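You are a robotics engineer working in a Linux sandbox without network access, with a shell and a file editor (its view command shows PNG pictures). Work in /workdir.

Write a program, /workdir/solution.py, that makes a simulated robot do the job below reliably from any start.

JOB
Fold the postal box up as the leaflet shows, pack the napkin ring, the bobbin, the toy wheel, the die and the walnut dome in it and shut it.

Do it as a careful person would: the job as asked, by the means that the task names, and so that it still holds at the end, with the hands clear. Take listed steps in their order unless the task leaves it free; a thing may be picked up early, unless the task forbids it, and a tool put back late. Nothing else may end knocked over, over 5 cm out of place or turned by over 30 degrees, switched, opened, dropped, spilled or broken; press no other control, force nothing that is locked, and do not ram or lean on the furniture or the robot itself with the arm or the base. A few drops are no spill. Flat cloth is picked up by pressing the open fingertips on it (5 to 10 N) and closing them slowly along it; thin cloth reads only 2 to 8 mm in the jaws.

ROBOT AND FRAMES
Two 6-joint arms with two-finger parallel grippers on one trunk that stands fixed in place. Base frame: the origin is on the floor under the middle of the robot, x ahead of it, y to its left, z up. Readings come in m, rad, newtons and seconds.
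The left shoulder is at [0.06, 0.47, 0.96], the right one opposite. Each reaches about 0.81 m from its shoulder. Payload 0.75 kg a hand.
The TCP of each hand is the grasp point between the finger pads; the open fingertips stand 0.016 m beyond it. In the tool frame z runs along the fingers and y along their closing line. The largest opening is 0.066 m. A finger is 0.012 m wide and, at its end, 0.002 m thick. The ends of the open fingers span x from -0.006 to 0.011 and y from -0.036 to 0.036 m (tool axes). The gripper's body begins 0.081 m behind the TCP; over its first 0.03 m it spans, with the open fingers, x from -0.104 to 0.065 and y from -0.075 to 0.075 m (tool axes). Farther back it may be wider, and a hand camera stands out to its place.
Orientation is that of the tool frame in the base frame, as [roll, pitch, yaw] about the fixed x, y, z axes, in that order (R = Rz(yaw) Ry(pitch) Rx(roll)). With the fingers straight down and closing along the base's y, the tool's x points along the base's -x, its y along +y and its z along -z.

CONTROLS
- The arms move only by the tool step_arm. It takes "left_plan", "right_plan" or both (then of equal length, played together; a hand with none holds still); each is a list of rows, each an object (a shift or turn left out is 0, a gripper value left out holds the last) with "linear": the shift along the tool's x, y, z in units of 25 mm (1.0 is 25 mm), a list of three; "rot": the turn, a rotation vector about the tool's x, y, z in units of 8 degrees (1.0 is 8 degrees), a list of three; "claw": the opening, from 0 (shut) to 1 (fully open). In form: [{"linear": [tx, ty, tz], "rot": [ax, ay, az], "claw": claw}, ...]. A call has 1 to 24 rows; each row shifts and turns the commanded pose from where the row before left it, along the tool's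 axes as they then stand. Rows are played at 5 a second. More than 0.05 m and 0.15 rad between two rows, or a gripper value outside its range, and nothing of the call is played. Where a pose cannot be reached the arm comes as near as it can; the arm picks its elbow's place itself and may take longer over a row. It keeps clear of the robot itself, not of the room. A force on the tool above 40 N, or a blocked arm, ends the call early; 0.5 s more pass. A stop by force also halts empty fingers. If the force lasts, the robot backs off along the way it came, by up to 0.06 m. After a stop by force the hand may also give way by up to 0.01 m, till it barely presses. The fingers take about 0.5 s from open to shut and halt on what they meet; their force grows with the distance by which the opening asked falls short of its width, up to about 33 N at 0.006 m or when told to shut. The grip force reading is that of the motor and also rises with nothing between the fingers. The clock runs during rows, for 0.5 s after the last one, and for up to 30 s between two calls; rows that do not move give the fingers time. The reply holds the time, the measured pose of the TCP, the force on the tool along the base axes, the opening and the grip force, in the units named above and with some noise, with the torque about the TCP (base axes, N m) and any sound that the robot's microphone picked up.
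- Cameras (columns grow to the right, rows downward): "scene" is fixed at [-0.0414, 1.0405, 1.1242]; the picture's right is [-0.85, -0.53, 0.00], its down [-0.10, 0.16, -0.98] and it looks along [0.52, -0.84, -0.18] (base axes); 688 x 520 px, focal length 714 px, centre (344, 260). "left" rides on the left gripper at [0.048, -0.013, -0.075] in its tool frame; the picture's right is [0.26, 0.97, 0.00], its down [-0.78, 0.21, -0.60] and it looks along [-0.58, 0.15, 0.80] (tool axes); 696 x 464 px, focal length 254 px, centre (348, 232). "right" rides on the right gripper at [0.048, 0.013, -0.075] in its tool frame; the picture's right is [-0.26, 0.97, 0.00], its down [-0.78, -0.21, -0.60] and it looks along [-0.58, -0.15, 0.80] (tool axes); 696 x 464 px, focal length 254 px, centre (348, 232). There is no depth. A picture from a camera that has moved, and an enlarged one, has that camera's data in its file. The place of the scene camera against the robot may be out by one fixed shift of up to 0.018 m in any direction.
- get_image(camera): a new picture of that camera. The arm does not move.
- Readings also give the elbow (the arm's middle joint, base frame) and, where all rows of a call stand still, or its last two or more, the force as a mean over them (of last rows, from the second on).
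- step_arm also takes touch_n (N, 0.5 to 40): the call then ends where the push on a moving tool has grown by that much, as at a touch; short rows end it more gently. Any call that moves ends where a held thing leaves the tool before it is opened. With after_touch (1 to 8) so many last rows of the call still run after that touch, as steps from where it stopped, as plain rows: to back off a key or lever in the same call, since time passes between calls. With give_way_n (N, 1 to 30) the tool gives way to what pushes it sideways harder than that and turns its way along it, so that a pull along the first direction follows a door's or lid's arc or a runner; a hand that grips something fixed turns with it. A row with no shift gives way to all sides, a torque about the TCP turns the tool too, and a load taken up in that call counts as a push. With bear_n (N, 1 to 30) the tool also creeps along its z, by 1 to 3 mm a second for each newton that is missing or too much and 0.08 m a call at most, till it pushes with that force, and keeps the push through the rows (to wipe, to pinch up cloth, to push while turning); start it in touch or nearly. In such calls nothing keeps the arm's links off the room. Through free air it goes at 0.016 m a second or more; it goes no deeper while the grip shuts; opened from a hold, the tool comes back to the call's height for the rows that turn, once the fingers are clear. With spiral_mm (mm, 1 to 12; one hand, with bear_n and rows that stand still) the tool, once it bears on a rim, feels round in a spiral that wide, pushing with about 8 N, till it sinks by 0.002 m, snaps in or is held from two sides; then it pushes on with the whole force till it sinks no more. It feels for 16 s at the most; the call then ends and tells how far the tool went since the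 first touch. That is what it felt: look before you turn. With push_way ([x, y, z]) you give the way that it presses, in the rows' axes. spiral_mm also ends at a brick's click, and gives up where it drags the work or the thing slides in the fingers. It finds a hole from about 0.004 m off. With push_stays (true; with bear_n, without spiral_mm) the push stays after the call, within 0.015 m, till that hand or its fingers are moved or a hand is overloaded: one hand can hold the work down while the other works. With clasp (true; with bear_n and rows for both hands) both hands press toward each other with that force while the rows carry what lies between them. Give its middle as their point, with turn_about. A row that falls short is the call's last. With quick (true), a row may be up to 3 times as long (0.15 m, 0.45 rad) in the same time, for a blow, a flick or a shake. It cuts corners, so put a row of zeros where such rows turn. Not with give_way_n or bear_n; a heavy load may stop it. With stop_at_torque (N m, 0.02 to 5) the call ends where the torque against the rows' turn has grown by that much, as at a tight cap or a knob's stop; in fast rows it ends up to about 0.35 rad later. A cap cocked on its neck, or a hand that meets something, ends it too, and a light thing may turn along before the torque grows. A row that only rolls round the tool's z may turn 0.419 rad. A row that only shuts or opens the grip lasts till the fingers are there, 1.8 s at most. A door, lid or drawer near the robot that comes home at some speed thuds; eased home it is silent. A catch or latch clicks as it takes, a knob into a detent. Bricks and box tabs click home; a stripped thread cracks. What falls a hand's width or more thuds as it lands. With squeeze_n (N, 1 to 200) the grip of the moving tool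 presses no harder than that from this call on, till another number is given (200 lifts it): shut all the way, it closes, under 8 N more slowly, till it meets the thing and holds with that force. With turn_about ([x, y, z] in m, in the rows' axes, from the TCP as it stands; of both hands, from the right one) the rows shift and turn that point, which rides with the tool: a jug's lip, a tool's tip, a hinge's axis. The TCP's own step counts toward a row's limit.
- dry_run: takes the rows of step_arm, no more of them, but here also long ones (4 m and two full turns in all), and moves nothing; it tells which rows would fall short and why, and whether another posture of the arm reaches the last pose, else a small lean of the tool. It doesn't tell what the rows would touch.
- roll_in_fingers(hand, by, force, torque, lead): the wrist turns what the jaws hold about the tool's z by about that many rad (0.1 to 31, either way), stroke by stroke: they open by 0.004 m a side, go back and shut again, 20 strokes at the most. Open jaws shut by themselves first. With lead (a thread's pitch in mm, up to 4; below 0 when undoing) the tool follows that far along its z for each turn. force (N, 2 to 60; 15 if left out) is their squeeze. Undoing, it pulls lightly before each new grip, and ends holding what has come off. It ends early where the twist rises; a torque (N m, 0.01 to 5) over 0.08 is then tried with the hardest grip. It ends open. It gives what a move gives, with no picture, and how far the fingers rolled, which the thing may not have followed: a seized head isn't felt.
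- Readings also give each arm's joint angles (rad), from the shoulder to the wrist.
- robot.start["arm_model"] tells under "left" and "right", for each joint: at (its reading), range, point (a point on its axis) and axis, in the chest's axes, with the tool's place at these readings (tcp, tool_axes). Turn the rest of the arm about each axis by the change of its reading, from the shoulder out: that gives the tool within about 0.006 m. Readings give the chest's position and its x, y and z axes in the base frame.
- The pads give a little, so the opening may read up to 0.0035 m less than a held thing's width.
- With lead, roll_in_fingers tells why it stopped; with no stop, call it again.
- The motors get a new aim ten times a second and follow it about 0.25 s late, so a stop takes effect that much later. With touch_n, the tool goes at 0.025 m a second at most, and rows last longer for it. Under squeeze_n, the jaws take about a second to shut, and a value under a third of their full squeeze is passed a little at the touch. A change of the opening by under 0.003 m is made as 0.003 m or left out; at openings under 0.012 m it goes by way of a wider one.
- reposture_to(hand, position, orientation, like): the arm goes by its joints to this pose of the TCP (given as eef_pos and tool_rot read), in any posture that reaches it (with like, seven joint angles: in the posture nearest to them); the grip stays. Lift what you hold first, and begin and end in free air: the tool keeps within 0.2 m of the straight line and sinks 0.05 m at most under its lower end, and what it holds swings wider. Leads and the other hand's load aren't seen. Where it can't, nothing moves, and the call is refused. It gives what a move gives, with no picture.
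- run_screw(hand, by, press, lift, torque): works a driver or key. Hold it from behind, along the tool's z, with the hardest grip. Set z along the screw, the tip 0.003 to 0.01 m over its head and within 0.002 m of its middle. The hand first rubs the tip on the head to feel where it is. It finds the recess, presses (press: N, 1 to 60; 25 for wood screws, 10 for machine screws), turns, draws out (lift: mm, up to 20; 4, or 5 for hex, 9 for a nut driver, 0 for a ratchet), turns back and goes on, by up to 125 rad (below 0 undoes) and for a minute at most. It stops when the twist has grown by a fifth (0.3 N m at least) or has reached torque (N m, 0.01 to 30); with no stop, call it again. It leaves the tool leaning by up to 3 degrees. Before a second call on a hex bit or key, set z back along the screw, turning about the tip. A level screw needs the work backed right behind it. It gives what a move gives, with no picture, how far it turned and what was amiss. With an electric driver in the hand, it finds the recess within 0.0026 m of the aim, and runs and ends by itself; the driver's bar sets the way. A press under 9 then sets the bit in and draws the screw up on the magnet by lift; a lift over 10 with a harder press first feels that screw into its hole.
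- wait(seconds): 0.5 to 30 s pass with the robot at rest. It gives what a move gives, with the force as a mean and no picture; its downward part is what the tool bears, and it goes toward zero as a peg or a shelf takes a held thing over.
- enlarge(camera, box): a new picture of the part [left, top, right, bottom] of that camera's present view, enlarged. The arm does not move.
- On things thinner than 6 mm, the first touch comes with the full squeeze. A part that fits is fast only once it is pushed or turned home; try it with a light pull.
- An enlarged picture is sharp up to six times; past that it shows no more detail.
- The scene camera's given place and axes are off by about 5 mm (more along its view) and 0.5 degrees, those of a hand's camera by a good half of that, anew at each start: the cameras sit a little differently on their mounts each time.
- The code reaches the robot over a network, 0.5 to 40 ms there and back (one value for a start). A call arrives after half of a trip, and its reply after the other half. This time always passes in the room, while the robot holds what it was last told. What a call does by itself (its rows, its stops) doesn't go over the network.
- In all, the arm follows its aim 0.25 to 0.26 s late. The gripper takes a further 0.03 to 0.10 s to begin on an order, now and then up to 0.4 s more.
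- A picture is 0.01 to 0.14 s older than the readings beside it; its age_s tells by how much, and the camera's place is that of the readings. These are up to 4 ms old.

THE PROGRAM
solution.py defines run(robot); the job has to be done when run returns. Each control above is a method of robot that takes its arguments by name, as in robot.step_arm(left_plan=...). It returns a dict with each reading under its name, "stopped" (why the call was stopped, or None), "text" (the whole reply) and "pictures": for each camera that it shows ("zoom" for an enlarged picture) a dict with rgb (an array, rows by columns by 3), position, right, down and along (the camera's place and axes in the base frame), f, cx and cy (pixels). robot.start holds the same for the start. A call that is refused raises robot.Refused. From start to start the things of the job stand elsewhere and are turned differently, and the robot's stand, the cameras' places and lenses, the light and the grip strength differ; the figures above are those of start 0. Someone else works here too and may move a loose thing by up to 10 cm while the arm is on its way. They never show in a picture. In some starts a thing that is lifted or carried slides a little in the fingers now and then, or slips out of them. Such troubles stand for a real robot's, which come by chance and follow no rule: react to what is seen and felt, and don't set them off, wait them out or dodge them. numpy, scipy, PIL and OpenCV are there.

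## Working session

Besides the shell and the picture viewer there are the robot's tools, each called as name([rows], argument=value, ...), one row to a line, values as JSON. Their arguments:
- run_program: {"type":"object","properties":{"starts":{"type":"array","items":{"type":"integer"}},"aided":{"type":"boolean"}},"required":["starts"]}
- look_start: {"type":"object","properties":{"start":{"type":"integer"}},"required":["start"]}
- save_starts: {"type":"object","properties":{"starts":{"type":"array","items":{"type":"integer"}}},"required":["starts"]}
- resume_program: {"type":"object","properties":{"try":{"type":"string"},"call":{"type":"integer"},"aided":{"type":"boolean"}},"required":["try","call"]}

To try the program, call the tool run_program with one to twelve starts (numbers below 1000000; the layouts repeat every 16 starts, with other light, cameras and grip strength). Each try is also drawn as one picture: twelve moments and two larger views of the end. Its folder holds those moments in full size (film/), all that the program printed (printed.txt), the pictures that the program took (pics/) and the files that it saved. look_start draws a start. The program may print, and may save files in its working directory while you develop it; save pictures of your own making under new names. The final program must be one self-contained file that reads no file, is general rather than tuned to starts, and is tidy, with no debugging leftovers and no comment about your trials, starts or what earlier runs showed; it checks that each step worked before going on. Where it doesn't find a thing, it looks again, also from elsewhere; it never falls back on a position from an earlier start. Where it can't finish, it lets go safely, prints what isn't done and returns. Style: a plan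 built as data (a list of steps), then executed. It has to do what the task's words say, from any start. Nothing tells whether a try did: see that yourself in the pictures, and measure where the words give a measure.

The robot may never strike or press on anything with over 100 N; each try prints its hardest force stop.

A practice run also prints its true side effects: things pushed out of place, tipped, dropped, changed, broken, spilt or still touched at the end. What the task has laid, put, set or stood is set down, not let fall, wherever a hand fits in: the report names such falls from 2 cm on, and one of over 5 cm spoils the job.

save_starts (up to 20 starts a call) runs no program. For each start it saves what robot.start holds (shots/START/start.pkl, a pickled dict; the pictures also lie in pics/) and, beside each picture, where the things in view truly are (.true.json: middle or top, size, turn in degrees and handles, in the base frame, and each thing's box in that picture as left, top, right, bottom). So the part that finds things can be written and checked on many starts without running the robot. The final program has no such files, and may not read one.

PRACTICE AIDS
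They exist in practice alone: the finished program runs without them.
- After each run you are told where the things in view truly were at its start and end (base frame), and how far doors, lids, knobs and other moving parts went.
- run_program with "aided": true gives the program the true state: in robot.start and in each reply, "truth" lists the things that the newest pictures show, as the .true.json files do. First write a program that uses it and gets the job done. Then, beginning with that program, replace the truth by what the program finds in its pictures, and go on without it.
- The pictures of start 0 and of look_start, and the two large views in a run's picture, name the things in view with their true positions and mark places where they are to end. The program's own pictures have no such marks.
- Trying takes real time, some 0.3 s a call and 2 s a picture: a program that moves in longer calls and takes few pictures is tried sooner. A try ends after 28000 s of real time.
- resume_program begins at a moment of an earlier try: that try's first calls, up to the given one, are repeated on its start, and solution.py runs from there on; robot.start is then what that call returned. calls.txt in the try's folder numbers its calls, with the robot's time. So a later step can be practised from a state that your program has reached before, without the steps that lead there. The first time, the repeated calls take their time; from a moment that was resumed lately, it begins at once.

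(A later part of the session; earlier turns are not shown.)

run_program(starts=[18,20,23,24,25,26,27,28], aided=true)

```text
start 18: the program ran to its end; ended at 1692 s after 884 calls; force stops 1, the hardest at 40 N; side effects: none; picture: runs/110_start18/film.png
truly, at the start (base frame, m): postal box middle [0.293, -0.206, 0.741], turned 138.0 degrees; napkin ring middle [0.449, 0.036, 0.754], turned -128.0 degrees; postal box inside top [0.292, -0.207, 0.743], turned 138.0 degrees; bobbin middle [0.49, 0.09, 0.756], turned -117.0 degrees; toy wheel middle [0.46, -0.045, 0.75], turned -143.0 degrees; die middle [0.545, -0.037, 0.755], turned -132.0 degrees; walnut dome middle [0.59, -0.097, 0.754], turned -157.0 degrees; leaflet middle [0.411, -0.426, 0.873], turned -135.0 degrees; postal box left side middle [0.369, -0.275, 0.741], turned to 0.0 degrees (shut 90.0, open 0.0); postal box left front ear middle [0.444, -0.194, 0.741], turned to -0.0 degrees (shut 90.0, open 0.0); postal box left back ear middle [0.296, -0.355, 0.741], turned to 0.0 degrees (shut 90.0, open 0.0); postal box front wall middle [0.366, -0.126, 0.741], turned to -0.0 degrees (shut 90.0, open 0.0); postal box right front ear middle [0.292, -0.055, 0.741], turned to -0.0 degrees (shut 90.0, open 0.0); postal box wall top middle [0.383, -0.108, 0.741], turned to 0.0 degrees (shut 90.0, open 0.0); postal box back wall middle [0.22, -0.286, 0.741], turned to -0.0 degrees (shut 90.0, open 0.0); postal box inner wall middle [0.399, -0.089, 0.741], turned to 0.0 degrees (shut 90.0, open 0.0)
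truly, at the end (base frame, m): postal box middle [0.364, -0.074, 0.741], turned 146.0 degrees; napkin ring middle [0.615, -0.166, 0.754], turned -158.0 degrees; postal box inside top [0.363, -0.076, 0.743], turned 146.0 degrees; bobbin middle [0.684, -0.182, 0.756], turned -162.0 degrees; toy wheel middle [0.545, -0.151, 0.75], turned -158.0 degrees; die middle [0.588, 0.119, 0.755], turned -104.0 degrees; walnut dome middle [0.59, -0.097, 0.754], turned -157.0 degrees; leaflet middle [0.411, -0.426, 0.873], turned -135.0 degrees; postal box lid flap middle [0.19, -0.33, 0.742], turned to 0.2 degrees (shut 90.0, open 0.0); postal box left lid wing middle [0.321, -0.304, 0.742], turned to 0.2 degrees (shut 90.0, open 0.0); brass corner pin middle [0.518, 0.378, 0.788], turned -135.0 degrees; brass corner pin middle [0.552, 0.412, 0.788], turned -135.0 degrees; postal box lid middle [0.245, -0.249, 0.742], turned to -0.0 degrees (shut 90.0, open 0.0); brass corner pin middle [0.552, 0.344, 0.788], turned -135.0 degrees; brass corner pin middle [0.586, 0.378, 0.788], turned -135.0 degrees; postal box left back ear middle [0.365, -0.176, 0.764], turned to 89.0 degrees (shut 90.0, open 0.0)
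truly, parts that move: postal box left side turns from 90 (shut) to 0 (open) degrees: 0 at the start, 0 to 150.2 on the way, 86.2 at the end; postal box left front ear turns from 90 (shut) to 0 (open) degrees: -0 at the start, -33.6 to 172 on the way, 87.6 at the end; postal box left back ear turns from 90 (shut) to 0 (open) degrees: 0 at the start, -34.1 to 166.2 on the way, 89 at the end; postal box front wall turns from 90 (shut) to 0 (open) degrees: -0 at the start, -1.2 to 90.9 on the way, 52.5 at the end; postal box right front ear turns from 90 (shut) to 0 (open) degrees: -0 at the start, -33.2 to 170.9 on the way, 87.6 at the end; postal box wall top turns from 90 (shut) to 0 (open) degrees: 0 at the start, -0.4 to 70.3 on the way, 31.2 at the end; postal box back wall turns from 90 (shut) to 0 (open) degrees: -0 at the start, -2.3 to 2.2 on the way, 0 at the end; postal box inner wall turns from 90 (shut) to 0 (open) degrees: 0 at the start, -0.1 to 154.6 on the way, 88.1 at the end

start 20: the program ran to its end; ended at 1752 s after 946 calls; force stops 2, the hardest at 43 N; side effects: none; picture: runs/110_start20/film.png
truly, at the start (base frame, m): postal box middle [0.295, -0.21, 0.741], turned 130.0 degrees; napkin ring middle [0.428, 0.033, 0.754], turned -147.0 degrees; postal box inside top [0.294, -0.211, 0.743], turned 130.0 degrees; bobbin middle [0.492, 0.074, 0.756], turned -161.0 degrees; toy wheel middle [0.491, -0.021, 0.75], turned -155.0 degrees; die middle [0.563, -0.118, 0.755], turned -114.0 degrees; walnut dome middle [0.592, -0.06, 0.754], turned -144.0 degrees; leaflet middle [0.407, -0.428, 0.873], turned -133.0 degrees; postal box left side middle [0.361, -0.289, 0.741], turned to 0.0 degrees (shut 90.0, open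 0.0); postal box left back ear middle [0.279, -0.358, 0.742], turned to 0.0 degrees (shut 90.0, open 0.0); postal box left front ear middle [0.446, -0.218, 0.741], turned to -0.0 degrees (shut 90.0, open 0.0); postal box front wall middle [0.378, -0.14, 0.741], turned to 0.0 degrees (shut 90.0, open 0.0); postal box back wall middle [0.212, -0.28, 0.741], turned to -0.0 degrees (shut 90.0, open 0.0); postal box right front ear middle [0.313, -0.06, 0.741], turned to -0.0 degrees (shut 90.0, open 0.0); postal box wall top middle [0.397, -0.124, 0.741], turned to 0.0 degrees (shut 90.0, open 0.0); postal box left lid wing middle [0.191, -0.419, 0.741], turned to 0.0 degrees (shut 90.0, open 0.0)
truly, at the end (base frame, m): postal box middle [0.422, -0.022, 0.741], turned 145.0 degrees; postal box inside top [0.421, -0.023, 0.743], turned 145.0 degrees; leaflet middle [0.407, -0.428, 0.873], turned -133.0 degrees; brass corner pin middle [0.552, 0.344, 0.788], turned -135.0 degrees; drilled pin block middle [0.552, 0.378, 0.758], turned -135.0 degrees
truly, parts that move: postal box left side turns from 90 (shut) to 0 (open) degrees: 0 at the start, 0 to 148.6 on the way, 88.7 at the end; postal box left back ear turns from 90 (shut) to 0 (open) degrees: 0 at the start, -28.7 to 170.8 on the way, 90.2 at the end; postal box left front ear turns from 90 (shut) to 0 (open) degrees: -0 at the start, -28.4 to 172 on the way, 89.5 at the end; postal box front wall turns from 90 (shut) to 0 (open) degrees: 0 at the start, -2.9 to 90.9 on the way, 89.4 at the end; postal box back wall turns from 90 (shut) to 0 (open) degrees: -0 at the start, -1.8 to 90.6 on the way, 87.5 at the end; postal box right front ear turns from 90 (shut) to 0 (open) degrees: -0 at the start, -34.2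 to 167 on the way, 89.5 at the end; postal box wall top turns from 90 (shut) to 0 (open) degrees: 0 at the start, -0.3 to 84.2 on the way, 82 at the end; postal box left lid wing turns from 90 (shut) to 0 (open) degrees: 0 at the start, 0 to 172 on the way, 97.3 at the end

start 23: the program ran to its end; ended at 2106 s after 1051 calls; force stops 1, the hardest at 40 N; side effects: none; picture: runs/110_start23/film.png
truly, at the start (base frame, m): postal box middle [0.28, -0.165, 0.741], turned 139.0 degrees; napkin ring middle [0.421, 0.006, 0.754], turned -135.0 degrees; postal box inside top [0.279, -0.166, 0.743], turned 139.0 degrees; bobbin middle [0.448, 0.064, 0.756], turned -142.0 degrees; toy wheel middle [0.487, -0.059, 0.75], turned -165.0 degrees; die middle [0.577, 0.027, 0.755], turned -85.0 degrees; walnut dome middle [0.567, -0.173, 0.754], turned -126.0 degrees; postal box right front ear middle [0.274, -0.014, 0.741], turned to -0.0 degrees (shut 90.0, open 0.0); postal box inner wall middle [0.383, -0.046, 0.741], turned to 0.0 degrees (shut 90.0, open 0.0); postal box wall top middle [0.367, -0.064, 0.741], turned to 0.0 degrees (shut 90.0, open 0.0); postal box front wall middle [0.35, -0.083, 0.741], turned to -0.0 degrees (shut 90.0, open 0.0); postal box left side middle [0.358, -0.232, 0.741], turned to 0.0 degrees (shut 90.0, open 0.0); leaflet middle [0.421, -0.421, 0.873], turned -134.0 degrees; postal box right side middle [0.202, -0.098, 0.741], turned to 0.0 degrees (shut 90.0, open 0.0); postal box left front ear middle [0.43, -0.149, 0.741], turned to -0.0 degrees (shut 90.0, open 0.0); postal box left back ear middle [0.288, -0.314, 0.741], turned to 0.0 degrees (shut 90.0, open 0.0)
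truly, at the end (base frame, m): postal box middle [0.432, -0.008, 0.741], turned 144.0 degrees; napkin ring middle [0.564, 0.126, 0.761], turned 131.0 degrees; postal box inside top [0.431, -0.009, 0.743], turned 144.0 degrees; bobbin middle [0.602, -0.096, 0.756], turned -173.0 degrees; toy wheel middle [0.643, -0.169, 0.75], turned 165.0 degrees; die middle [0.632, 0.076, 0.755], turned -102.0 degrees; walnut dome middle [0.567, -0.173, 0.754], turned -126.0 degrees; leaflet middle [0.421, -0.421, 0.873], turned -134.0 degrees; postal box lid flap middle [0.272, -0.226, 0.853], turned to 58.6 degrees (shut 90.0, open 0.0); postal box left lid wing middle [0.378, -0.207, 0.815], turned to 96.8 degrees (shut 90.0, open 0.0); postal box lid middle [0.315, -0.167, 0.799], turned to -1.3 degrees (shut 90.0, open 0.0); brass corner pin middle [0.586, 0.378, 0.788], turned -135.0 degrees; drilled pin block middle [0.552, 0.378, 0.758], turned -135.0 degrees
truly, parts that move: postal box right front ear turns from 90 (shut) to 0 (open) degrees: -0 at the start, -31.2 to 169.9 on the way, 89.5 at the end; postal box inner wall turns from 90 (shut) to 0 (open) degrees: 0 at the start, 0 to 154.5 on the way, 95.6 at the end; postal box wall top turns from 90 (shut) to 0 (open) degrees: 0 at the start, -0.3 to 85.6 on the way, 83.3 at the end; postal box front wall turns from 90 (shut) to 0 (open) degrees: -0 at the start, -4.5 to 90.8 on the way, 89.4 at the end; postal box left side turns from 90 (shut) to 0 (open) degrees: 0 at the start, 0 to 150.9 on the way, 89.9 at the end; postal box right side turns from 90 (shut) to 0 (open) degrees: 0 at the start, 0 to 149.4 on the way, 89.9 at the end; postal box left front ear turns from 90 (shut) to 0 (open) degrees: -0 at the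 start, -37.1 to 171.7 on the way, 89.5 at the end; postal box left back ear turns from 90 (shut) to 0 (open) degrees: 0 at the start, -37.7 to 170.5 on the way, 88.4 at the end

start 24: the program ran to its end; ended at 1449 s after 755 calls; force stops 0; side effects: none; picture: runs/110_start24/film.png
truly, at the start (base frame, m): postal box middle [0.265, -0.175, 0.741], turned 138.0 degrees; napkin ring middle [0.471, -0.032, 0.754], turned -155.0 degrees; postal box inside top [0.264, -0.176, 0.743], turned 138.0 degrees; bobbin middle [0.555, 0.063, 0.756], turned -162.0 degrees; toy wheel middle [0.509, -0.136, 0.75], turned -169.0 degrees; die middle [0.579, -0.002, 0.755], turned -113.0 degrees; walnut dome middle [0.568, -0.097, 0.754], turned -155.0 degrees; postal box right front ear middle [0.261, -0.024, 0.741], turned to -0.0 degrees (shut 90.0, open 0.0); postal box inner wall middle [0.369, -0.057, 0.741], turned to 0.0 degrees (shut 90.0, open 0.0); postal box wall top middle [0.353, -0.076, 0.741], turned to 0.0 degrees (shut 90.0, open 0.0); leaflet middle [0.44, -0.408, 0.873], turned -136.0 degrees; postal box front wall middle [0.337, -0.094, 0.741], turned to -0.0 degrees (shut 90.0, open 0.0); postal box left side middle [0.342, -0.244, 0.741], turned to 0.0 degrees (shut 90.0, open 0.0); postal box left front ear middle [0.415, -0.161, 0.741], turned to -0.0 degrees (shut 90.0, open 0.0); postal box left back ear middle [0.27, -0.324, 0.741], turned to 0.0 degrees (shut 90.0, open 0.0); postal box right side middle [0.188, -0.107, 0.741], turned to 0.0 degrees (shut 90.0, open 0.0)
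truly, at the end (base frame, m): postal box middle [0.339, -0.152, 0.741], turned 145.0 degrees; napkin ring middle [0.661, -0.157, 0.754], turned -175.0 degrees; postal box inside top [0.338, -0.154, 0.743], turned 145.0 degrees; bobbin middle [0.632, -0.07, 0.756], turned 168.0 degrees; toy wheel middle [0.592, -0.168, 0.75], turned -170.0 degrees; die middle [0.579, -0.002, 0.755], turned -113.0 degrees; walnut dome middle [0.568, -0.097, 0.754], turned -155.0 degrees; leaflet middle [0.44, -0.408, 0.873], turned -136.0 degrees; postal box left lid wing middle [0.292, -0.381, 0.742], turned to 0.3 degrees (shut 90.0, open 0.0); postal box lid flap middle [0.161, -0.405, 0.742], turned to 0.2 degrees (shut 90.0, open 0.0); postal box lid middle [0.217, -0.325, 0.741], turned to -0.0 degrees (shut 90.0, open 0.0); postal box left back ear middle [0.339, -0.255, 0.765], turned to 87.9 degrees (shut 90.0, open 0.0); postal box back wall middle [0.277, -0.241, 0.741], turned to 0.0 degrees (shut 90.0, open 0.0); postal box right lid wing middle [0.139, -0.273, 0.742], turned to 0.1 degrees (shut 90.0, open 0.0); postal box right back ear middle [0.244, -0.186, 0.764], turned to 91.2 degrees (shut 90.0, open 0.0); postal box left side middle [0.407, -0.2, 0.763], turned to 85.5 degrees (shut 90.0, open 0.0)
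truly, parts that move: postal box right front ear turns from 90 (shut) to 0 (open) degrees: -0 at the start, -32.4 to 168.7 on the way, 86.6 at the end; postal box inner wall turns from 90 (shut) to 0 (open) degrees: 0 at the start, 0 to 120.3 on the way, 71.7 at the end; postal box wall top turns from 90 (shut) to 0 (open) degrees: 0 at the start, -0.4 to 75.8 on the way, 38.3 at the end; postal box front wall turns from 90 (shut) to 0 (open) degrees: -0 at the start, -3.4 to 91 on the way, 52.6 at the end; postal box left side turns from 90 (shut) to 0 (open) degrees: 0 at the start, 0 to 149.3 on the way, 85.5 at the end; postal box left front ear turns from 90 (shut) to 0 (open) degrees: -0 at the start, -30 to 172 on the way, 87.2 at the end; postal box left back ear turns from 90 (shut) to 0 (open) degrees: 0 at the start, -30.4 to 171.9 on the way, 87.9 at the end; postal box right side turns from 90 (shut) to 0 (open) degrees: 0 at the start, 0 to 149.9 on the way, 87.5 at the end

start 25: the program ran to its end; ended at 1726 s after 937 calls; force stops 1, the hardest at 44 N; side effects: none; picture: runs/110_start25/film.png
truly, at the start (base frame, m): postal box middle [0.305, -0.189, 0.741], turned 125.0 degrees; napkin ring middle [0.467, -0.006, 0.754], turned -119.0 degrees; postal box inside top [0.303, -0.19, 0.743], turned 125.0 degrees; bobbin middle [0.498, 0.078, 0.756], turned -147.0 degrees; toy wheel middle [0.503, -0.073, 0.75], turned -99.0 degrees; die middle [0.617, -0.067, 0.755], turned -158.0 degrees; walnut dome middle [0.568, -0.172, 0.754], turned -121.0 degrees; leaflet middle [0.418, -0.435, 0.873], turned -135.0 degrees; postal box left side middle [0.364, -0.274, 0.741], turned to 0.0 degrees (shut 90.0, open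 0.0); postal box left front ear middle [0.454, -0.21, 0.741], turned to -0.0 degrees (shut 90.0, open 0.0); postal box front wall middle [0.393, -0.127, 0.741], turned to -0.0 degrees (shut 90.0, open 0.0); postal box wall top middle [0.414, -0.113, 0.741], turned to 0.0 degrees (shut 90.0, open 0.0); postal box inner wall middle [0.434, -0.099, 0.741], turned to 0.0 degrees (shut 90.0, open 0.0); postal box left back ear middle [0.276, -0.335, 0.741], turned to 0.0 degrees (shut 90.0, open 0.0); postal box back wall middle [0.216, -0.251, 0.741], turned to -0.0 degrees (shut 90.0, open 0.0); postal box right front ear middle [0.336, -0.042, 0.741], turned to -0.0 degrees (shut 90.0, open 0.0)
truly, at the end (base frame, m): postal box middle [0.402, -0.052, 0.741], turned 149.0 degrees; postal box inside top [0.401, -0.054, 0.743], turned 149.0 degrees; leaflet middle [0.419, -0.435, 0.873], turned -135.0 degrees
truly, parts that move: postal box left side turns from 90 (shut) to 0 (open) degrees: 0 at the start, 0 to 150.6 on the way, 88.6 at the end; postal box left front ear turns from 90 (shut) to 0 (open) degrees: -0 at the start, -36.1 to 170 on the way, 89.5 at the end; postal box front wall turns from 90 (shut) to 0 (open) degrees: -0 at the start, -0.9 to 90.8 on the way, 89.4 at the end; postal box wall top turns from 90 (shut) to 0 (open) degrees: 0 at the start, -0.4 to 81.4 on the way, 78.5 at the end; postal box inner wall turns from 90 (shut) to 0 (open) degrees: 0 at the start, 0 to 154.4 on the way, 100.4 at the end; postal box left back ear turns from 90 (shut) to 0 (open) degrees: 0 at the start, -36.7 to 172 on the way, 89.4 at the end; postal box back wall turns from 90 (shut) to 0 (open) degrees: -0 at the start, -1.8 to 90.6 on the way, 87 at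 the end; postal box right front ear turns from 90 (shut) to 0 (open) degrees: -0 at the start, -27.8 to 172 on the way, 89.5 at the end

start 26: the program ran to its end; ended at 1894 s after 1010 calls; force stops 2, the hardest at 46 N; side effects: none; picture: runs/110_start26/film.png
truly, at the start (base frame, m): postal box middle [0.258, -0.25, 0.741], turned 133.0 degrees; napkin ring middle [0.496, -0.037, 0.754], turned -132.0 degrees; postal box inside top [0.257, -0.252, 0.743], turned 133.0 degrees; bobbin middle [0.514, 0.044, 0.756], turned -129.0 degrees; toy wheel middle [0.485, -0.138, 0.75], turned -158.0 degrees; die middle [0.576, 0.009, 0.755], turned -133.0 degrees; walnut dome middle [0.561, -0.088, 0.754], turned -121.0 degrees; leaflet middle [0.41, -0.431, 0.873], turned -135.0 degrees; postal box front wall middle [0.338, -0.177, 0.741], turned to -0.0 degrees (shut 90.0, open 0.0); postal box left front ear middle [0.409, -0.252, 0.741], turned to -0.0 degrees (shut 90.0, open 0.0); postal box wall top middle [0.356, -0.16, 0.741], turned to 0.0 degrees (shut 90.0, open 0.0); postal box left side middle [0.328, -0.326, 0.741], turned to 0.0 degrees (shut 90.0, open 0.0); postal box inner wall middle [0.374, -0.144, 0.741], turned to 0.0 degrees (shut 90.0, open 0.0); postal box right front ear middle [0.27, -0.1, 0.741], turned to -0.0 degrees (shut 90.0, open 0.0); postal box right side middle [0.188, -0.174, 0.741], turned to 0.0 degrees (shut 90.0, open 0.0); postal box back wall middle [0.178, -0.324, 0.741], turned to -0.0 degrees (shut 90.0, open 0.0)
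truly, at the end (base frame, m): postal box middle [0.446, -0.029, 0.741], turned 143.0 degrees; postal box inside top [0.445, -0.03, 0.743], turned 143.0 degrees; leaflet middle [0.41, -0.431, 0.873], turned -135.0 degrees
truly, parts that move: postal box front wall turns from 90 (shut) to 0 (open) degrees: -0 at the start, -0.9 to 90.8 on the way, 89.4 at the end; postal box left front ear turns from 90 (shut) to 0 (open) degrees: -0 at the start, -37.9 to 171.9 on the way, 89.5 at the end; postal box wall top turns from 90 (shut) to 0 (open) degrees: 0 at the start, -0.4 to 83.9 on the way, 81.3 at the end; postal box left side turns from 90 (shut) to 0 (open) degrees: 0 at the start, 0 to 151.3 on the way, 88.7 at the end; postal box inner wall turns from 90 (shut) to 0 (open) degrees: 0 at the start, -1 to 151.1 on the way, 97.6 at the end; postal box right front ear turns from 90 (shut) to 0 (open) degrees: -0 at the start, -33 to 172 on the way, 89.5 at the end; postal box right side turns from 90 (shut) to 0 (open) degrees: 0 at the start, 0 to 150.2 on the way, 89.3 at the end; postal box back wall turns from 90 (shut) to 0 (open) degrees: -0 at the start, -4 to 90.6 on the way, 87.3 at the end

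start 27: the program ran to its end; ended at 1943 s after 1040 calls; force stops 0; side effects: none; picture: runs/110_start27/film.png
truly, at the start (base frame, m): postal box middle [0.317, -0.192, 0.741], turned 139.0 degrees; napkin ring middle [0.454, 0.048, 0.754], turned -151.0 degrees; postal box inside top [0.316, -0.193, 0.743], turned 139.0 degrees; bobbin middle [0.566, 0.068, 0.756], turned -143.0 degrees; toy wheel middle [0.487, -0.028, 0.75], turned -164.0 degrees; die middle [0.603, -0.064, 0.755], turned -113.0 degrees; walnut dome middle [0.541, -0.111, 0.754], turned -99.0 degrees; postal box left side middle [0.395, -0.259, 0.741], turned to 0.0 degrees (shut 90.0, open 0.0); postal box right front ear middle [0.311, -0.041, 0.741], turned to -0.0 degrees (shut 90.0, open 0.0); postal box front wall middle [0.388, -0.11, 0.741], turned to -0.0 degrees (shut 90.0, open 0.0); postal box left front ear middle [0.467, -0.175, 0.741], turned to -0.0 degrees (shut 90.0, open 0.0); postal box wall top middle [0.404, -0.091, 0.741], turned to 0.0 degrees (shut 90.0, open 0.0); leaflet middle [0.42, -0.425, 0.873], turned -135.0 degrees; postal box inner wall middle [0.42, -0.072, 0.741], turned to 0.0 degrees (shut 90.0, open 0.0); postal box back wall middle [0.246, -0.274, 0.741], turned to -0.0 degrees (shut 90.0, open 0.0); postal box right side middle [0.239, -0.125, 0.741], turned to 0.0 degrees (shut 90.0, open 0.0)
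truly, at the end (base frame, m): postal box middle [0.45, -0.002, 0.741], turned 144.0 degrees; postal box inside top [0.449, -0.004, 0.743], turned 144.0 degrees; leaflet middle [0.42, -0.425, 0.873], turned -135.0 degrees
truly, parts that move: postal box left side turns from 90 (shut) to 0 (open) degrees: 0 at the start, 0 to 150.7 on the way, 88.6 at the end; postal box right front ear turns from 90 (shut) to 0 (open) degrees: -0 at the start, -34.7 to 170.5 on the way, 89.5 at the end; postal box front wall turns from 90 (shut) to 0 (open) degrees: -0 at the start, -1 to 91 on the way, 89.4 at the end; postal box left front ear turns from 90 (shut) to 0 (open) degrees: -0 at the start, -35.6 to 170 on the way, 89.5 at the end; postal box wall top turns from 90 (shut) to 0 (open) degrees: 0 at the start, -0.3 to 83 on the way, 81.5 at the end; postal box inner wall turns from 90 (shut) to 0 (open) degrees: 0 at the start, 0 to 153.9 on the way, 97.5 at the end; postal box back wall turns from 90 (shut) to 0 (open) degrees: -0 at the start, -1.6 to 90.6 on the way, 87.3 at the end; postal box right side turns from 90 (shut) to 0 (open) degrees: 0 at the start, 0 to 150.5 on the way, 89.5 at the end

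start 28: the program ran to its end; ended at 1944 s after 1027 calls; force stops 1, the hardest at 40 N; side effects: none; picture: runs/110_start28/film.png
truly, at the start (base frame, m): postal box middle [0.277, -0.226, 0.741], turned 135.0 degrees; napkin ring middle [0.415, -0.021, 0.754], turned -156.0 degrees; postal box inside top [0.276, -0.227, 0.743], turned 135.0 degrees; bobbin middle [0.515, 0.066, 0.756], turned -105.0 degrees; toy wheel middle [0.492, -0.065, 0.75], turned -113.0 degrees; die middle [0.546, -0.118, 0.755], turned -159.0 degrees; walnut dome middle [0.606, -0.071, 0.754], turned -168.0 degrees; leaflet middle [0.399, -0.445, 0.873], turned -136.0 degrees; postal box right front ear middle [0.283, -0.075, 0.741], turned to -0.0 degrees (shut 90.0, open 0.0); postal box inner wall middle [0.389, -0.114, 0.741], turned to 0.0 degrees (shut 90.0, open 0.0); postal box wall top middle [0.372, -0.132, 0.741], turned to 0.0 degrees (shut 90.0, open 0.0); postal box front wall middle [0.354, -0.149, 0.741], turned to -0.0 degrees (shut 90.0, open 0.0); postal box left side middle [0.35, -0.299, 0.741], turned to 0.0 degrees (shut 90.0, open 0.0); postal box left back ear middle [0.274, -0.374, 0.741], turned to 0.0 degrees (shut 90.0, open 0.0); postal box left front ear middle [0.428, -0.221, 0.741], turned to -0.0 degrees (shut 90.0, open 0.0); postal box right side middle [0.205, -0.152, 0.741], turned to 0.0 degrees (shut 90.0, open 0.0)
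truly, at the end (base frame, m): postal box middle [0.414, -0.055, 0.741], turned 142.0 degrees; postal box inside top [0.413, -0.056, 0.743], turned 142.0 degrees; leaflet middle [0.399, -0.445, 0.873], turned -136.0 degrees; brass corner pin middle [0.518, 0.378, 0.788], turned -135.0 degrees; brass corner pin middle [0.552, 0.344, 0.788], turned -135.0 degrees; brass corner pin middle [0.586, 0.378, 0.788], turned -135.0 degrees; drilled pin block middle [0.552, 0.378, 0.758], turned -135.0 degrees
truly, parts that move: postal box right front ear turns from 90 (shut) to 0 (open) degrees: -0 at the start, -34 to 169.6 on the way, 89.5 at the end; postal box inner wall turns from 90 (shut) to 0 (open) degrees: 0 at the start, 0 to 154.5 on the way, 98.6 at the end; postal box wall top turns from 90 (shut) to 0 (open) degrees: 0 at the start, -0.3 to 82.9 on the way, 80.3 at the end; postal box front wall turns from 90 (shut) to 0 (open) degrees: -0 at the start, -1 to 90.8 on the way, 89.4 at the end; postal box left side turns from 90 (shut) to 0 (open) degrees: 0 at the start, 0 to 150.7 on the way, 88.7 at the end; postal box left back ear turns from 90 (shut) to 0 (open) degrees: 0 at the start, -36 to 172 on the way, 89.6 at the end; postal box left front ear turns from 90 (shut) to 0 (open) degrees: -0 at the start, -35.5 to 171.6 on the way, 89.5 at the end; postal box right side turns from 90 (shut) to 0 (open) degrees: 0 at the start, 0 to 150.1 on the way, 89.5 at the end
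```

```bash
cd /workdir; for s in 18 20 23 24 25 26 27 28; do echo "== $s"; grep "Trying\|STOP\|BUG\|Failed\|CLIP" runs/110_start$s/out.txt | cut -c1-170; tail -1 runs/110_start$s/out.txt | cut -c1-150; done
```

```text
== 18
   STOP 116 stopped in row 3 (right hand): the force on the tool passed its limit at 40 N (the readings are from after the stop); th
Trying to fold the right side to 24 degrees: a move of the right arm was stopped in row 3 (right hand): the force on the tool passed its limit at 40 N (the readings are f
Trying to lock the front wall: the inner wall does not go over.
   STOP 644 stopped in row 2 (left hand): the held thing left the tool; the commanded pose is now the measured one
Trying to lock the front wall: the inner wall does not go over.
Trying to lock the front wall: the inner wall does not go over.
Trying to lock the front wall: the inner wall does not go over.
Trying to lock the front wall: the inner wall does not go over.
    raise Failed(f"could not {step.what}")
lib.Failed: could not lock the front wall
lib.Failed: could not lock the front wall
== 20
   STOP 91 stopped in row 3 (right hand): the force on the tool passed its limit at 41 N (the readings are from after the stop); th
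Trying to fold the right side to 24 degrees: a move of the right arm was stopped in row 3 (right hand): the force on the tool passed its limit at 41 N (the readings are f
   STOP 224 stopped in row 2 (right hand): the held thing left the tool; the commanded pose is now the measured one
   STOP 510 stopped in row 3 (left hand): the held thing left the tool; the commanded pose is now the measured one
   STOP 516 stopped in row 2 (left hand): the held thing left the tool; the commanded pose is now the measured one
   STOP 527 stopped in row 1 (left hand): the held thing left the tool; the commanded pose is now the measured one
   STOP 682 stopped in row 1 (right hand): the force on the tool passed its limit at 43 N (the readings are from after the stop); th
Trying to fold the lid flap to 25 degrees: a move of the right arm was stopped in row 1 (right hand): the force on the tool passed its limit at 43 N (the readings are fro
   STOP 709 stopped in row 4 (right hand): the held thing left the tool; the commanded pose is now the measured one
MARK 944 1746s 1464s  [30] end
== 23
   STOP 129 stopped in row 1 (right hand): the held thing left the tool; the commanded pose is now the measured one
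   STOP 359 stopped in row 2 (left hand): the force on the tool passed its limit at 40 N (the readings are from after the stop); the
Trying to fold the inner wall to 16 degrees: a move of the left arm was stopped in row 2 (left hand): the force on the tool passed its limit at 40 N (the readings are fro
   STOP 540 stopped in row 3 (left hand): the held thing left the tool; the commanded pose is now the measured one
Trying to pack the napkin ring: the napkin ring was not where it had been seen.
Trying to pack the napkin ring: the napkin ring was not where it had been seen.
Trying to pack the napkin ring: the napkin ring was not where it had been seen.
Trying to pack the napkin ring: the napkin ring was not where it had been seen.
Trying to pack the napkin ring: the napkin ring was not where it had been seen.
Trying to pack the napkin ring: the napkin ring was not where it had been seen.
Trying to pack the napkin ring: the napkin ring was not where it had been seen.
Trying to pack the napkin ring: the napkin ring was not where it had been seen.
Trying to pack the napkin ring: the napkin ring was not where it had been seen.
Trying to pack the napkin ring: the napkin ring was not where it had been seen.
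Trying to pack the napkin ring: the napkin ring was not where it had been seen.
Trying to pack the napkin ring: the napkin ring was not where it had been seen.
Trying to pack the napkin ring: the napkin ring was not where it had been seen.
Trying to pack the napkin ring: the napkin ring was not where it had been seen.
SystemExit
== 24
   STOP 116 stopped in row 2 (right hand): the held thing left the tool; the commanded pose is now the measured one
   STOP 494 stopped in row 3 (left hand): the held thing left the tool; the commanded pose is now the measured one
Trying to lock the front wall: the inner wall does not go over.
Trying to lock the front wall: the inner wall does not go over.
Trying to lock the front wall: the inner wall does not go over.
Trying to lock the front wall: the inner wall does not go over.
Trying to lock the front wall: the inner wall does not go over.
    raise Failed(f"could not {step.what}")
lib.Failed: could not lock the front wall
lib.Failed: could not lock the front wall
== 25
   STOP 513 stopped in row 1 (left hand): the held thing left the tool; the commanded pose is now the measured one
   STOP 713 stopped in row 1 (right hand): the force on the tool passed its limit at 44 N (the readings are from after the stop); th
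Trying to fold the lid flap to 25 degrees: a move of the right arm was stopped in row 1 (right hand): the force on the tool passed its limit at 44 N (the readings are fro
MARK 935 1719s 1416s  [30] end
== 26
   STOP 357 stopped in row 3 (left hand): the force on the tool passed its limit at 46 N (the readings are from after the stop); the
Trying to fold the inner wall to 16 degrees: a move of the left arm was stopped in row 3 (left hand): the force on the tool passed its limit at 46 N (the readings are fro
   STOP 638 stopped in row 5 (right hand): the held thing left the tool; the commanded pose is now the measured one
   STOP 750 stopped in row 1 (right hand): the force on the tool passed its limit at 40 N (the readings are from after the stop); th
Trying to fold the lid flap to 25 degrees: a move of the right arm was stopped in row 1 (right hand): the force on the tool passed its limit at 40 N (the readings are fro
MARK 1008 1886s 1519s  [30] end
== 27
Trying to fold the right side to 24 degrees: the napkin ring was not where it had been seen.
Trying to lock the front wall: the inner wall does not go over.
   STOP 637 stopped in row 2 (left hand): the held thing left the tool; the commanded pose is now the measured one
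   STOP 650 stopped in row 2 (left hand): the held thing left the tool; the commanded pose is now the measured one
MARK 1038 1937s 1569s  [30] end
== 28
   STOP 161 stopped in row 5 (right hand): the force on the tool passed its limit at 40 N (the readings are from after the stop); th
Trying to fold the right side to 84 degrees: a move of the right arm was stopped in row 5 (right hand): the force on the tool passed its limit at 40 N (the readings are f
   STOP 596 stopped in row 7 (left hand): the held thing left the tool; the commanded pose is now the measured one
   STOP 812 stopped in row 4 (right hand): the held thing left the tool; the commanded pose is now the measured one
Trying to pack the toy wheel: the toy wheel was not where it had been seen.
MARK 1025 1935s 1536s  [30] end
```

```bash
cd /workdir; sed -n 1,330p src/j_two.py
```

```text
# ---------------------------------------------------------------- steps for two hands
# The card springs back harder than the box is heavy, so one hand pins the box while the other works.

def pins(spots, solids, for_fingers, sides=range(0, 360, 30), slant=0):
    """Ways to pin the box with shut fingertips at one of these points (mm), leaning to and coming from one of these sides."""
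    ways = []
    for spot, lean, side, yaw in product(spots, (0, 12, 22, 32, 41), sides, range(0, 360, 90)):
        if lean or side < sides[0] + 70:
            at = np.array(spot) * MM + UP * 4.8 * MM * sin(lean)
            pose = tool_at(at, leaning(lean * DEG, level(side * DEG)), level((side + yaw) * DEG), 0, 4 * MM)
            first = pose[0] - 0.06 * leaning(slant * DEG, level(side * DEG)), *pose[1:]
            way = Way([first, pose], (lean / 60) ** 2, [at * [1, 1, 0]])
            if way.room(solids, for_fingers) > 0:
                ways.append(way)
    return ways


def take_places(world, way, pose, force):
    """Bring the working hand to its first pose and pin the box with the other."""
    holder = way.holders[0]
    above = world.to_base(holder.pose(0))
    if world.crowded(way.hand, pose) and world.crowded(holder.hand, above):
        world.rest(holder.hand)
    elif world.crowded(way.hand, pose):
        world.travel(holder.hand, above)
    world.travel(way.hand, pose)
    pin(world, holder, force)


def pin(world, way, force):
    arm = world.arms[way.hand]
    world.travel(arm.hand, world.to_base(way.pose(0)))
    world.look(arm.hand)
    pose = world.to_base(way.pose(1))
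    arm.move([raised(pose, 10 * MM)], step=12 * MM, free=True)
    arm.settle(*raised(pose, 7 * MM)[:2], tries=1)
    arm.move([pose], step=4 * MM, rest=0)
    arm.bear(pose, force)
    arm.eased = 0
    note(world, arm, "pin")
    if arm.force[2] < 0.5 * force or arm.pose()[0][2] < pose[0][2] - 8 * MM:
        raise Failed("the box is not pinned")


def unpin(world, way):
    """Lift the pinning hand and draw it away from the other."""
    arm = world.arms[way.hand]
    p, R = arm.pose(arm.goal)
    away = unit(unit((p - arm.other.pose()[0]) * [1, 1, 0]) + 0.5 * unit((shoulder(arm.hand) - p) * [1, 1, 0]))
    back = box_frame(world.place)[1] @ (way.p[0] - way.p[1])
    for far in (1, 0.5, 0):
        poses = [(p + step, R) for step in (UP * 0.012, back + away * 0.02 * far, back + UP * 0.015 + away * 0.07 * far)]
        ps = np.array([at for at, _ in poses])
        if joint_margin(arm.joints_for(ps, R)) > 0 and distance(placed(BODY, ps[1:], R), world.fixed).min() > 0.018:
            break
    arm.move(poses, step=20 * MM)


class Ear:
    """Take an ear by its faces and swing it in about its upright crease, then pinch it against the side wall."""

    tries = 5
    PEAK = 171

    def __init__(self, name):
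        self.name, self.side = name, name.split()[0] + " side"
        self.what, self.panels = f"turn the {name} in", [self.side, name]
        self.u, self.v = 1 if "front" in name else -1, 1 if "right" in name else -1

    def done(self, world):
        return bend(world.angles, self.name) > 80

    def result(self, angles):
        return bent(angles, self.name, 88)

    def gripping(self, flip, lean, side, angle, lift=0.0, opening=0.0):
        E, t = panel_frames({self.side: side * DEG, self.name: angle * DEG})[self.name]
        R = axes(E @ (0, -self.v, 0), flip * E[:, 2]) @ turn(Y_ * lean * DEG)
        return E @ (self.u * 117, self.v * 105.5, 0) * MM + t - R @ TIP + UP * lift * MM, R, opening * MM

    def pinching(self, flip, lean, angle, lift=0.0):
        """One finger behind the ear, which is at this angle, and the other outside the side wall."""
        frames = panel_frames({self.side: 85 * DEG, self.name: angle * DEG})
        (E, t), (wall, origin) = frames[self.name], frames[self.side]
        R = axes(wall @ (0, -self.v, 0), flip * wall[:, 2]) @ turn(Y_ * lean * DEG)
        finger = (finger_points(flip, (0, 20 / cos(lean))) - TIP) @ R.T @ E
        at = E @ (np.array([self.u * 111, self.v * 102.5, -1.5]) * MM - (finger[:, 0].mean(), 0, finger[:, 2].max())) + t
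        opening = (at - origin) @ wall[:, 2] + np.interp(angle, (40, 80, 110, 150, 165), (30, 14, 7, 5, 1.5)) * MM
        return at - R @ (TIP + Y_ * flip * opening / 2) + UP * lift * MM, R, opening

    def leaving(self, flip, lean, opening, lift=0.0):
        """The outer finger keeps the side wall upright while the inner lets the ear go."""
        p, R, gap = self.pinching(flip, lean, self.PEAK, lift)
        return p + R[:, 1] * flip * (opening * MM - gap + 3 * MM) / 2, R, opening * MM

    def ways(self, angles):
        spots = [(u, v * self.v, 1.5) for u, v in ((-40 * self.u, 0), (165, -50), (-170, -50), (-260, -30))]
        solids, ways = panel_solids(angles, 8 * MM), []
        holders = pins(spots, solids, panel_solids(angles, 4 * MM))
        before = np.array([holder.support[0, 0] > 0.083 * self.u for holder in holders])
        for *grip, role in product((1, -1), (0, 11, -11, 22, -22), ("front", "back")):
            way = Way([self.gripping(*grip, 87, -13, 45, 38), *(self.gripping(*grip, 87, a) for a in (-13, 20, 55, 90, 122)),
                       *(self.pinching(*grip, *at) for at in ((40, 30), (90,), (self.PEAK,))), self.leaving(*grip, 62, 45)],
                      (grip[1] / 45) ** 2, [(0.066 * self.u, 0.053 * self.v, 0)], grip=grip)
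            if way.room(solids) > 0:
                ways.append(way.held_by(role, holders, allowed=before == (role == "back")))
        return ways

    def do(self, world, way):
        arm = world.arms[way.hand]
        take_places(world, way, world.to_base(self.gripping(*way.grip, 87, -13, 45, 38)), 22)
        world.look(arm.hand, self.panels)
        if bend(world.angles, self.name) < 50:
            self.swing(world, arm, way.grip)
        self.pinch(world, arm, way.grip)
        unpin(world, way.holders[0])
        world.angles = self.result(world.angles)
        world.disturbed()
        world.inspect(arm.hand, self.panels)

    def swing(self, world, arm, grip):
        def at(*figures):
            return world.to_base(self.gripping(*grip, *figures))

        rest, start = bend(world.angles, self.side), bend(world.angles, self.name)
        side = np.clip(rest, 84, 87)
        arm.move([at(rest, start, 23, 38)], free=True)
        arm.move([at(rest, start, 0, 38)], free=True)
        arm.grip(0, squeeze_n=200)
        note(world, arm, "grip")
        if not 0.8 * MM < arm.width < 4.5 * MM:
            raise Failed("the ear is not in the fingers")
        arc = np.r_[np.linspace(start, 122, 18)[1:], np.linspace(122, 66, 8)[1:]]
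        arm.move([at(side, a, 1) for a in arc], spin=8.3 * DEG, step=12 * MM, rest=0)
        arm.grip(24 * MM)
        arm.move([at(side, 66, 30, 24)], step=12 * MM, rest=0)
        world.angles = bent(world.angles, self.name, 60)

    def pinch(self, world, arm, grip):
        def at(*figures):
            return world.to_base(self.pinching(*grip, *figures))

        arm.move([at(38, 27)], spin=8 * DEG, step=10 * MM, free=True, squeeze_n=200)
        arm.move([at(38)], free=True)
        for arc in ((50, 65, 80, 95), (110, 125, 140), (152, 162, self.PEAK)):
            arm.move([at(a) for a in arc], step=8 * MM)
            note(world, arm, f"ear {arc[-1]}", 2)
            if np.linalg.norm(arm.pose(arm.goal)[0] - arm.pose()[0]) > 16 * MM:
                raise Failed("the ear does not go round")
        arm.move([world.to_base(self.leaving(*grip, 62))], step=4 * MM)
        arm.move([world.to_base(self.leaving(*grip, 62, 45))], step=10 * MM)


FRONT = ["front wall", "wall top", "inner wall"]


def front_profile(front, top, inner):
    """Where the front wall, the wall's top and the inner wall end, outwards and upwards from the front crease."""
    slopes = np.cumsum([front, top, inner])
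    return np.cumsum(np.c_[cos(slopes), sin(slopes)] * [[43], [7], [40]], 0)


def wedging(jaws, tilt, opening, edge):
    """Poses that bring the outer fingertip round a raised edge and behind it."""
    along, off = np.array([-sin(tilt), cos(tilt)]), np.array([cos(tilt), sin(tilt)])
    return [jaws.outer(tilt, opening, *np.maximum(edge + a * along + b * off, (-99, 1)))
            for a, b in ((52, 13), (14, 13), (-6, 13), (-19, 1.5))]


def wedge(world, arm, poses):
    """Go through the poses that wedging gives, from the first one on."""
    _, near, beside, behind = map(world.to_base, poses)
    arm.move([near], step=8 * MM, free=True)
    arm.settle(*near[:2], tries=1)
    arm.move([beside, behind], step=4 * MM)
    note(world, arm, "wedged", 2)


class Bend:
    """Take the inner wall by its faces and lead it round, so that it or the front wall stays bent."""

    tries, panels = 5, FRONT

    def __init__(self, name, least, aim):
        self.name, self.least, self.aim, self.what = name, least, aim, f"bend the {name} to {least} degrees"

    def done(self, world):
        return bend(world.angles, self.name) >= self.least

    def result(self, angles):
        return bent(angles, self.name, self.aim)

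    @staticmethod
    def held(jaws, front, slope, opening=0.0, up=-20.0):
        """The hold with the front wall and the inner wall at these slopes, and the tips so far from its edge."""
        edge = front_profile(front, 10, slope - front - 10)[-1]
        at = edge + up * np.array([cos(slope), sin(slope)]) + opening / 2 * np.array([sin(slope), -cos(slope)])
        return jaws.outer(slope - 90, opening, *at)

    def course(self, angles, most):
        """The two walls' slopes as the hand takes hold, at the most, and as it lets go."""
        front, fold = bend(angles, "front wall"), bend(angles, "inner wall")
        if self.name == "inner wall":
            return (0, max(front + fold, 45)), (0, most), (0, springs_back(self.name, most))
        return (front, front + fold), (50, most), (self.aim, min(most, self.aim + fold))

    @staticmethod
    def approach(jaws, angles):
        slopes = [angles[name] / DEG for name in FRONT]
        return wedging(jaws, max(sum(slopes), 45) - 90, 36, front_profile(*slopes)[-1])

    def ways(self, angles):
        solids, ways = panel_solids(angles, 8 * MM, FRONT), []
        holders = pins([(-25, 0, 1.5), (-60, 0, 1.5)], solids, panel_solids(angles, 4 * MM))
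        for most, along, flip, lean in product((120, 108), (0, 15, -15), (1, -1), range(-27, 28, 9)):
            jaws = Jaws("front wall", angles, along, flip, lean)
            down, (first, far, last) = self.approach(jaws, angles), self.course(angles, most)
            way = Way([down[0], down[-1], *(self.held(jaws, *at) for at in np.linspace(first, far, 3)),
                       self.held(jaws, *last, 26, 30)], (lean / 50) ** 2 + abs(along) / 200 + (120 - most) / 80,
                      [jaws.at + jaws.out * 0.045 * (self.name == "inner wall")], jaws=jaws, most=most)
            if way.room(solids) > 0:
                ways.append(way.held_by("front", holders))
        return ways

    def do(self, world, way):
        arm, jaws = world.arms[way.hand], way.jaws
        take_places(world, way, world.to_base(self.approach(jaws, world.angles)[0]), 25)
        world.look(arm.hand, self.panels)
        wedge(world, arm, self.approach(jaws, world.angles))
        first, far, last = self.course(world.angles, way.most)
        arm.move([world.to_base(self.held(jaws, *first, 6))], step=4 * MM)
        arm.grip(0, squeeze_n=200)
        note(world, arm, "grip", 2)
        if not 0.8 * MM < arm.width < 5.5 * MM:
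            raise Failed("the inner wall is not in the fingers")
        shove = level(world.place[2]) * 4 - UP * 16 if self.name == "inner wall" else (UP - level(world.place[2])) * 2
        for start, end, force in ((first, far, shove), (far, last, 0 * shove)):
            slopes = np.linspace(start, end, int(np.abs(np.subtract(end, start)).max() / 5) + 2)
            arm.play([(arm.joints_for(*world.to_base(self.held(jaws, *at))[:2]), 0.0, 0, 0, force) for at in slopes])
            note(world, arm, f"led {end}", 2)
        arm.grip(26 * MM)
        arm.move([world.to_base(self.held(jaws, *last, 26, 30))], step=12 * MM)
        unpin(world, way.holders[0])
        world.angles = bent(world.angles, self.name, last[self.name == "inner wall"])
        world.disturbed()
        world.inspect(arm.hand, self.panels)


class Lock:
    """Sweep the front wall up with the outer fingertip and roll the inner wall over the ears with the inner."""

    tries, panels = 6, FRONT
    what = "lock the front wall"
    clicked = False

    def done(self, world):
        return self.clicked or bend(world.angles, "front wall") > 82 and bend(world.angles, "inner wall") > 166

    def result(self, angles):
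        return {**angles, **dict.fromkeys([*FRONT, "right front ear", "left front ear"], 90 * DEG)}

    @staticmethod
    def approach(jaws, angles, tilt):
        corners = front_profile(*(angles[name] / DEG for name in FRONT))[:2]
        return wedging(jaws, tilt, 66, corners.mean(0) + (1.5, 0))

    @staticmethod
    def swept(jaws, tilt, angle):
        return jaws.outer(tilt, 66, 28 * cos(angle) + 1.5 * sin(angle), 28 * sin(angle))

    @staticmethod
    def hooked(jaws, tilt, angle):
        """The pose that holds the front wall upright and the inner wall at an angle to it."""
        top = np.interp(angle, (60, 140, 180), (22, 52, 90))
        out, up = -7 * sin(top) - 28 * sin(angle) + 1.5 * cos(angle), 43 + 7 * cos(top) + 28 * cos(angle) + 1.5 * sin(angle)
        tilt = np.clip(np.arctan2(28 - up, 2.5 - out) / DEG, tilt, 5)
        return jaws.inner(tilt, (2.5 - out) / cos(tilt), out, up)

    def ways(self, angles):
        solids, ways = panel_solids(angles, 8 * MM, FRONT), []
        holders = pins([(0, 0, 1.5), (-20, 0, 1.5)], solids, panel_solids(angles, 4 * MM))
        pressers = pins([(84.5, v, 47.5) for v in (-62, 62)], solids, (), (90, 115, 245, 270), 48)
        pressers = [way for way in pressers if abs(way.R[0, 1, 1]) > 0.6]       # the tips' width lies across the ridge
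        for tilt, along, flip, lean in product((-45, -37), (0, 22, -22), (1, -1), range(-36, 37, 9)):
            jaws = Jaws("front wall", angles, along, flip, lean)
            down, roll = self.approach(jaws, angles, tilt), [self.hooked(jaws, tilt, a) for a in (72, 105, 135, 178)]
            way = Way([down[0], *down[2:], self.swept(jaws, tilt, 87), *roll, raised(roll[-1], 0.06)],
                      (lean / 55) ** 2 + (tilt + 45) / 40 + abs(along) / 300, [jaws.at], jaws=jaws, tilt=tilt)
            if way.room(solids) > 0:
                ways.append(way.held_by("front", holders, slice(6)).held_by("front", pressers, slice(7, 8)))
        return ways

    def do(self, world, way):
        arm, jaws, (holder, presser) = world.arms[way.hand], way.jaws, way.holders
        take_places(world, way, world.to_base(self.approach(jaws, world.angles, way.tilt)[0]), 25)
        world.look(arm.hand, self.panels)
        inwards = -box_frame(world.place)[1] @ jaws.out
        self.raise_wall(world, arm, way, inwards)
        start, arm.clicked = bend(world.angles, "inner wall"), False
        for a in (min(start, 80) - 8, 78, 91, 104, 116, 128, 140, 152, 168):
            if a == 116:
                unpin(world, holder)
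            force = inwards * np.interp(a, (start - 5, start + 25), (7, 0)) - UP * np.interp(a, (start, start + 20), (0, 5))
            arm.trace([world.to_base(self.hooked(jaws, way.tilt, a))], -jaws.flip * (a < 135), force, squeeze_n=200)
            note(world, arm, f"roll {a:.0f}")
            if np.linalg.norm(arm.pose(arm.goal)[0] - arm.pose()[0]) > 16 * MM:
                raise Failed("the inner wall does not go over")
        world.angles = {**self.result(world.angles), "wall top": 48 * DEG, "inner wall": 120 * DEG}
        world.place[:2] += (inwards * (2.5 - jaws.tip(world, arm, 1)[0]) * MM)[:2]
        world.disturbed(2 * MM, DEG)
        self.click(world, arm, presser)
        self.clicked, (p, R) = arm.clicked, arm.pose()
        arm.move([(p + UP * 0.085, R)], step=12 * MM)
        if not self.clicked:
            world.angles = bent({**world.angles, "front wall": 48 * DEG}, "inner wall", 92)
        world.disturbed(8 * MM, 3 * DEG)
        world.rest(holder.hand)
        if self.clicked:
            world.angles = self.result(world.angles)
        world.inspect(arm.hand, FRONT * (not self.clicked))

    def raise_wall(self, world, arm, way, inwards):
        jaws, start = way.jaws, bend(world.angles, "front wall")
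        wedge(world, arm, self.approach(jaws, world.angles, way.tilt))
        for arc in ((8, 16, 24, 32, 40), (48, 55, 62, 68), (74, 79, 83), (86, 87)):
            force, arc = 7 * (inwards * sin(arc[-1]) + UP * cos(arc[-1])), [a for a in arc if a > start - 15]
            if arc:
                arm.trace([world.to_base(self.swept(jaws, way.tilt, a)) for a in arc], jaws.flip, force, most=5)
```

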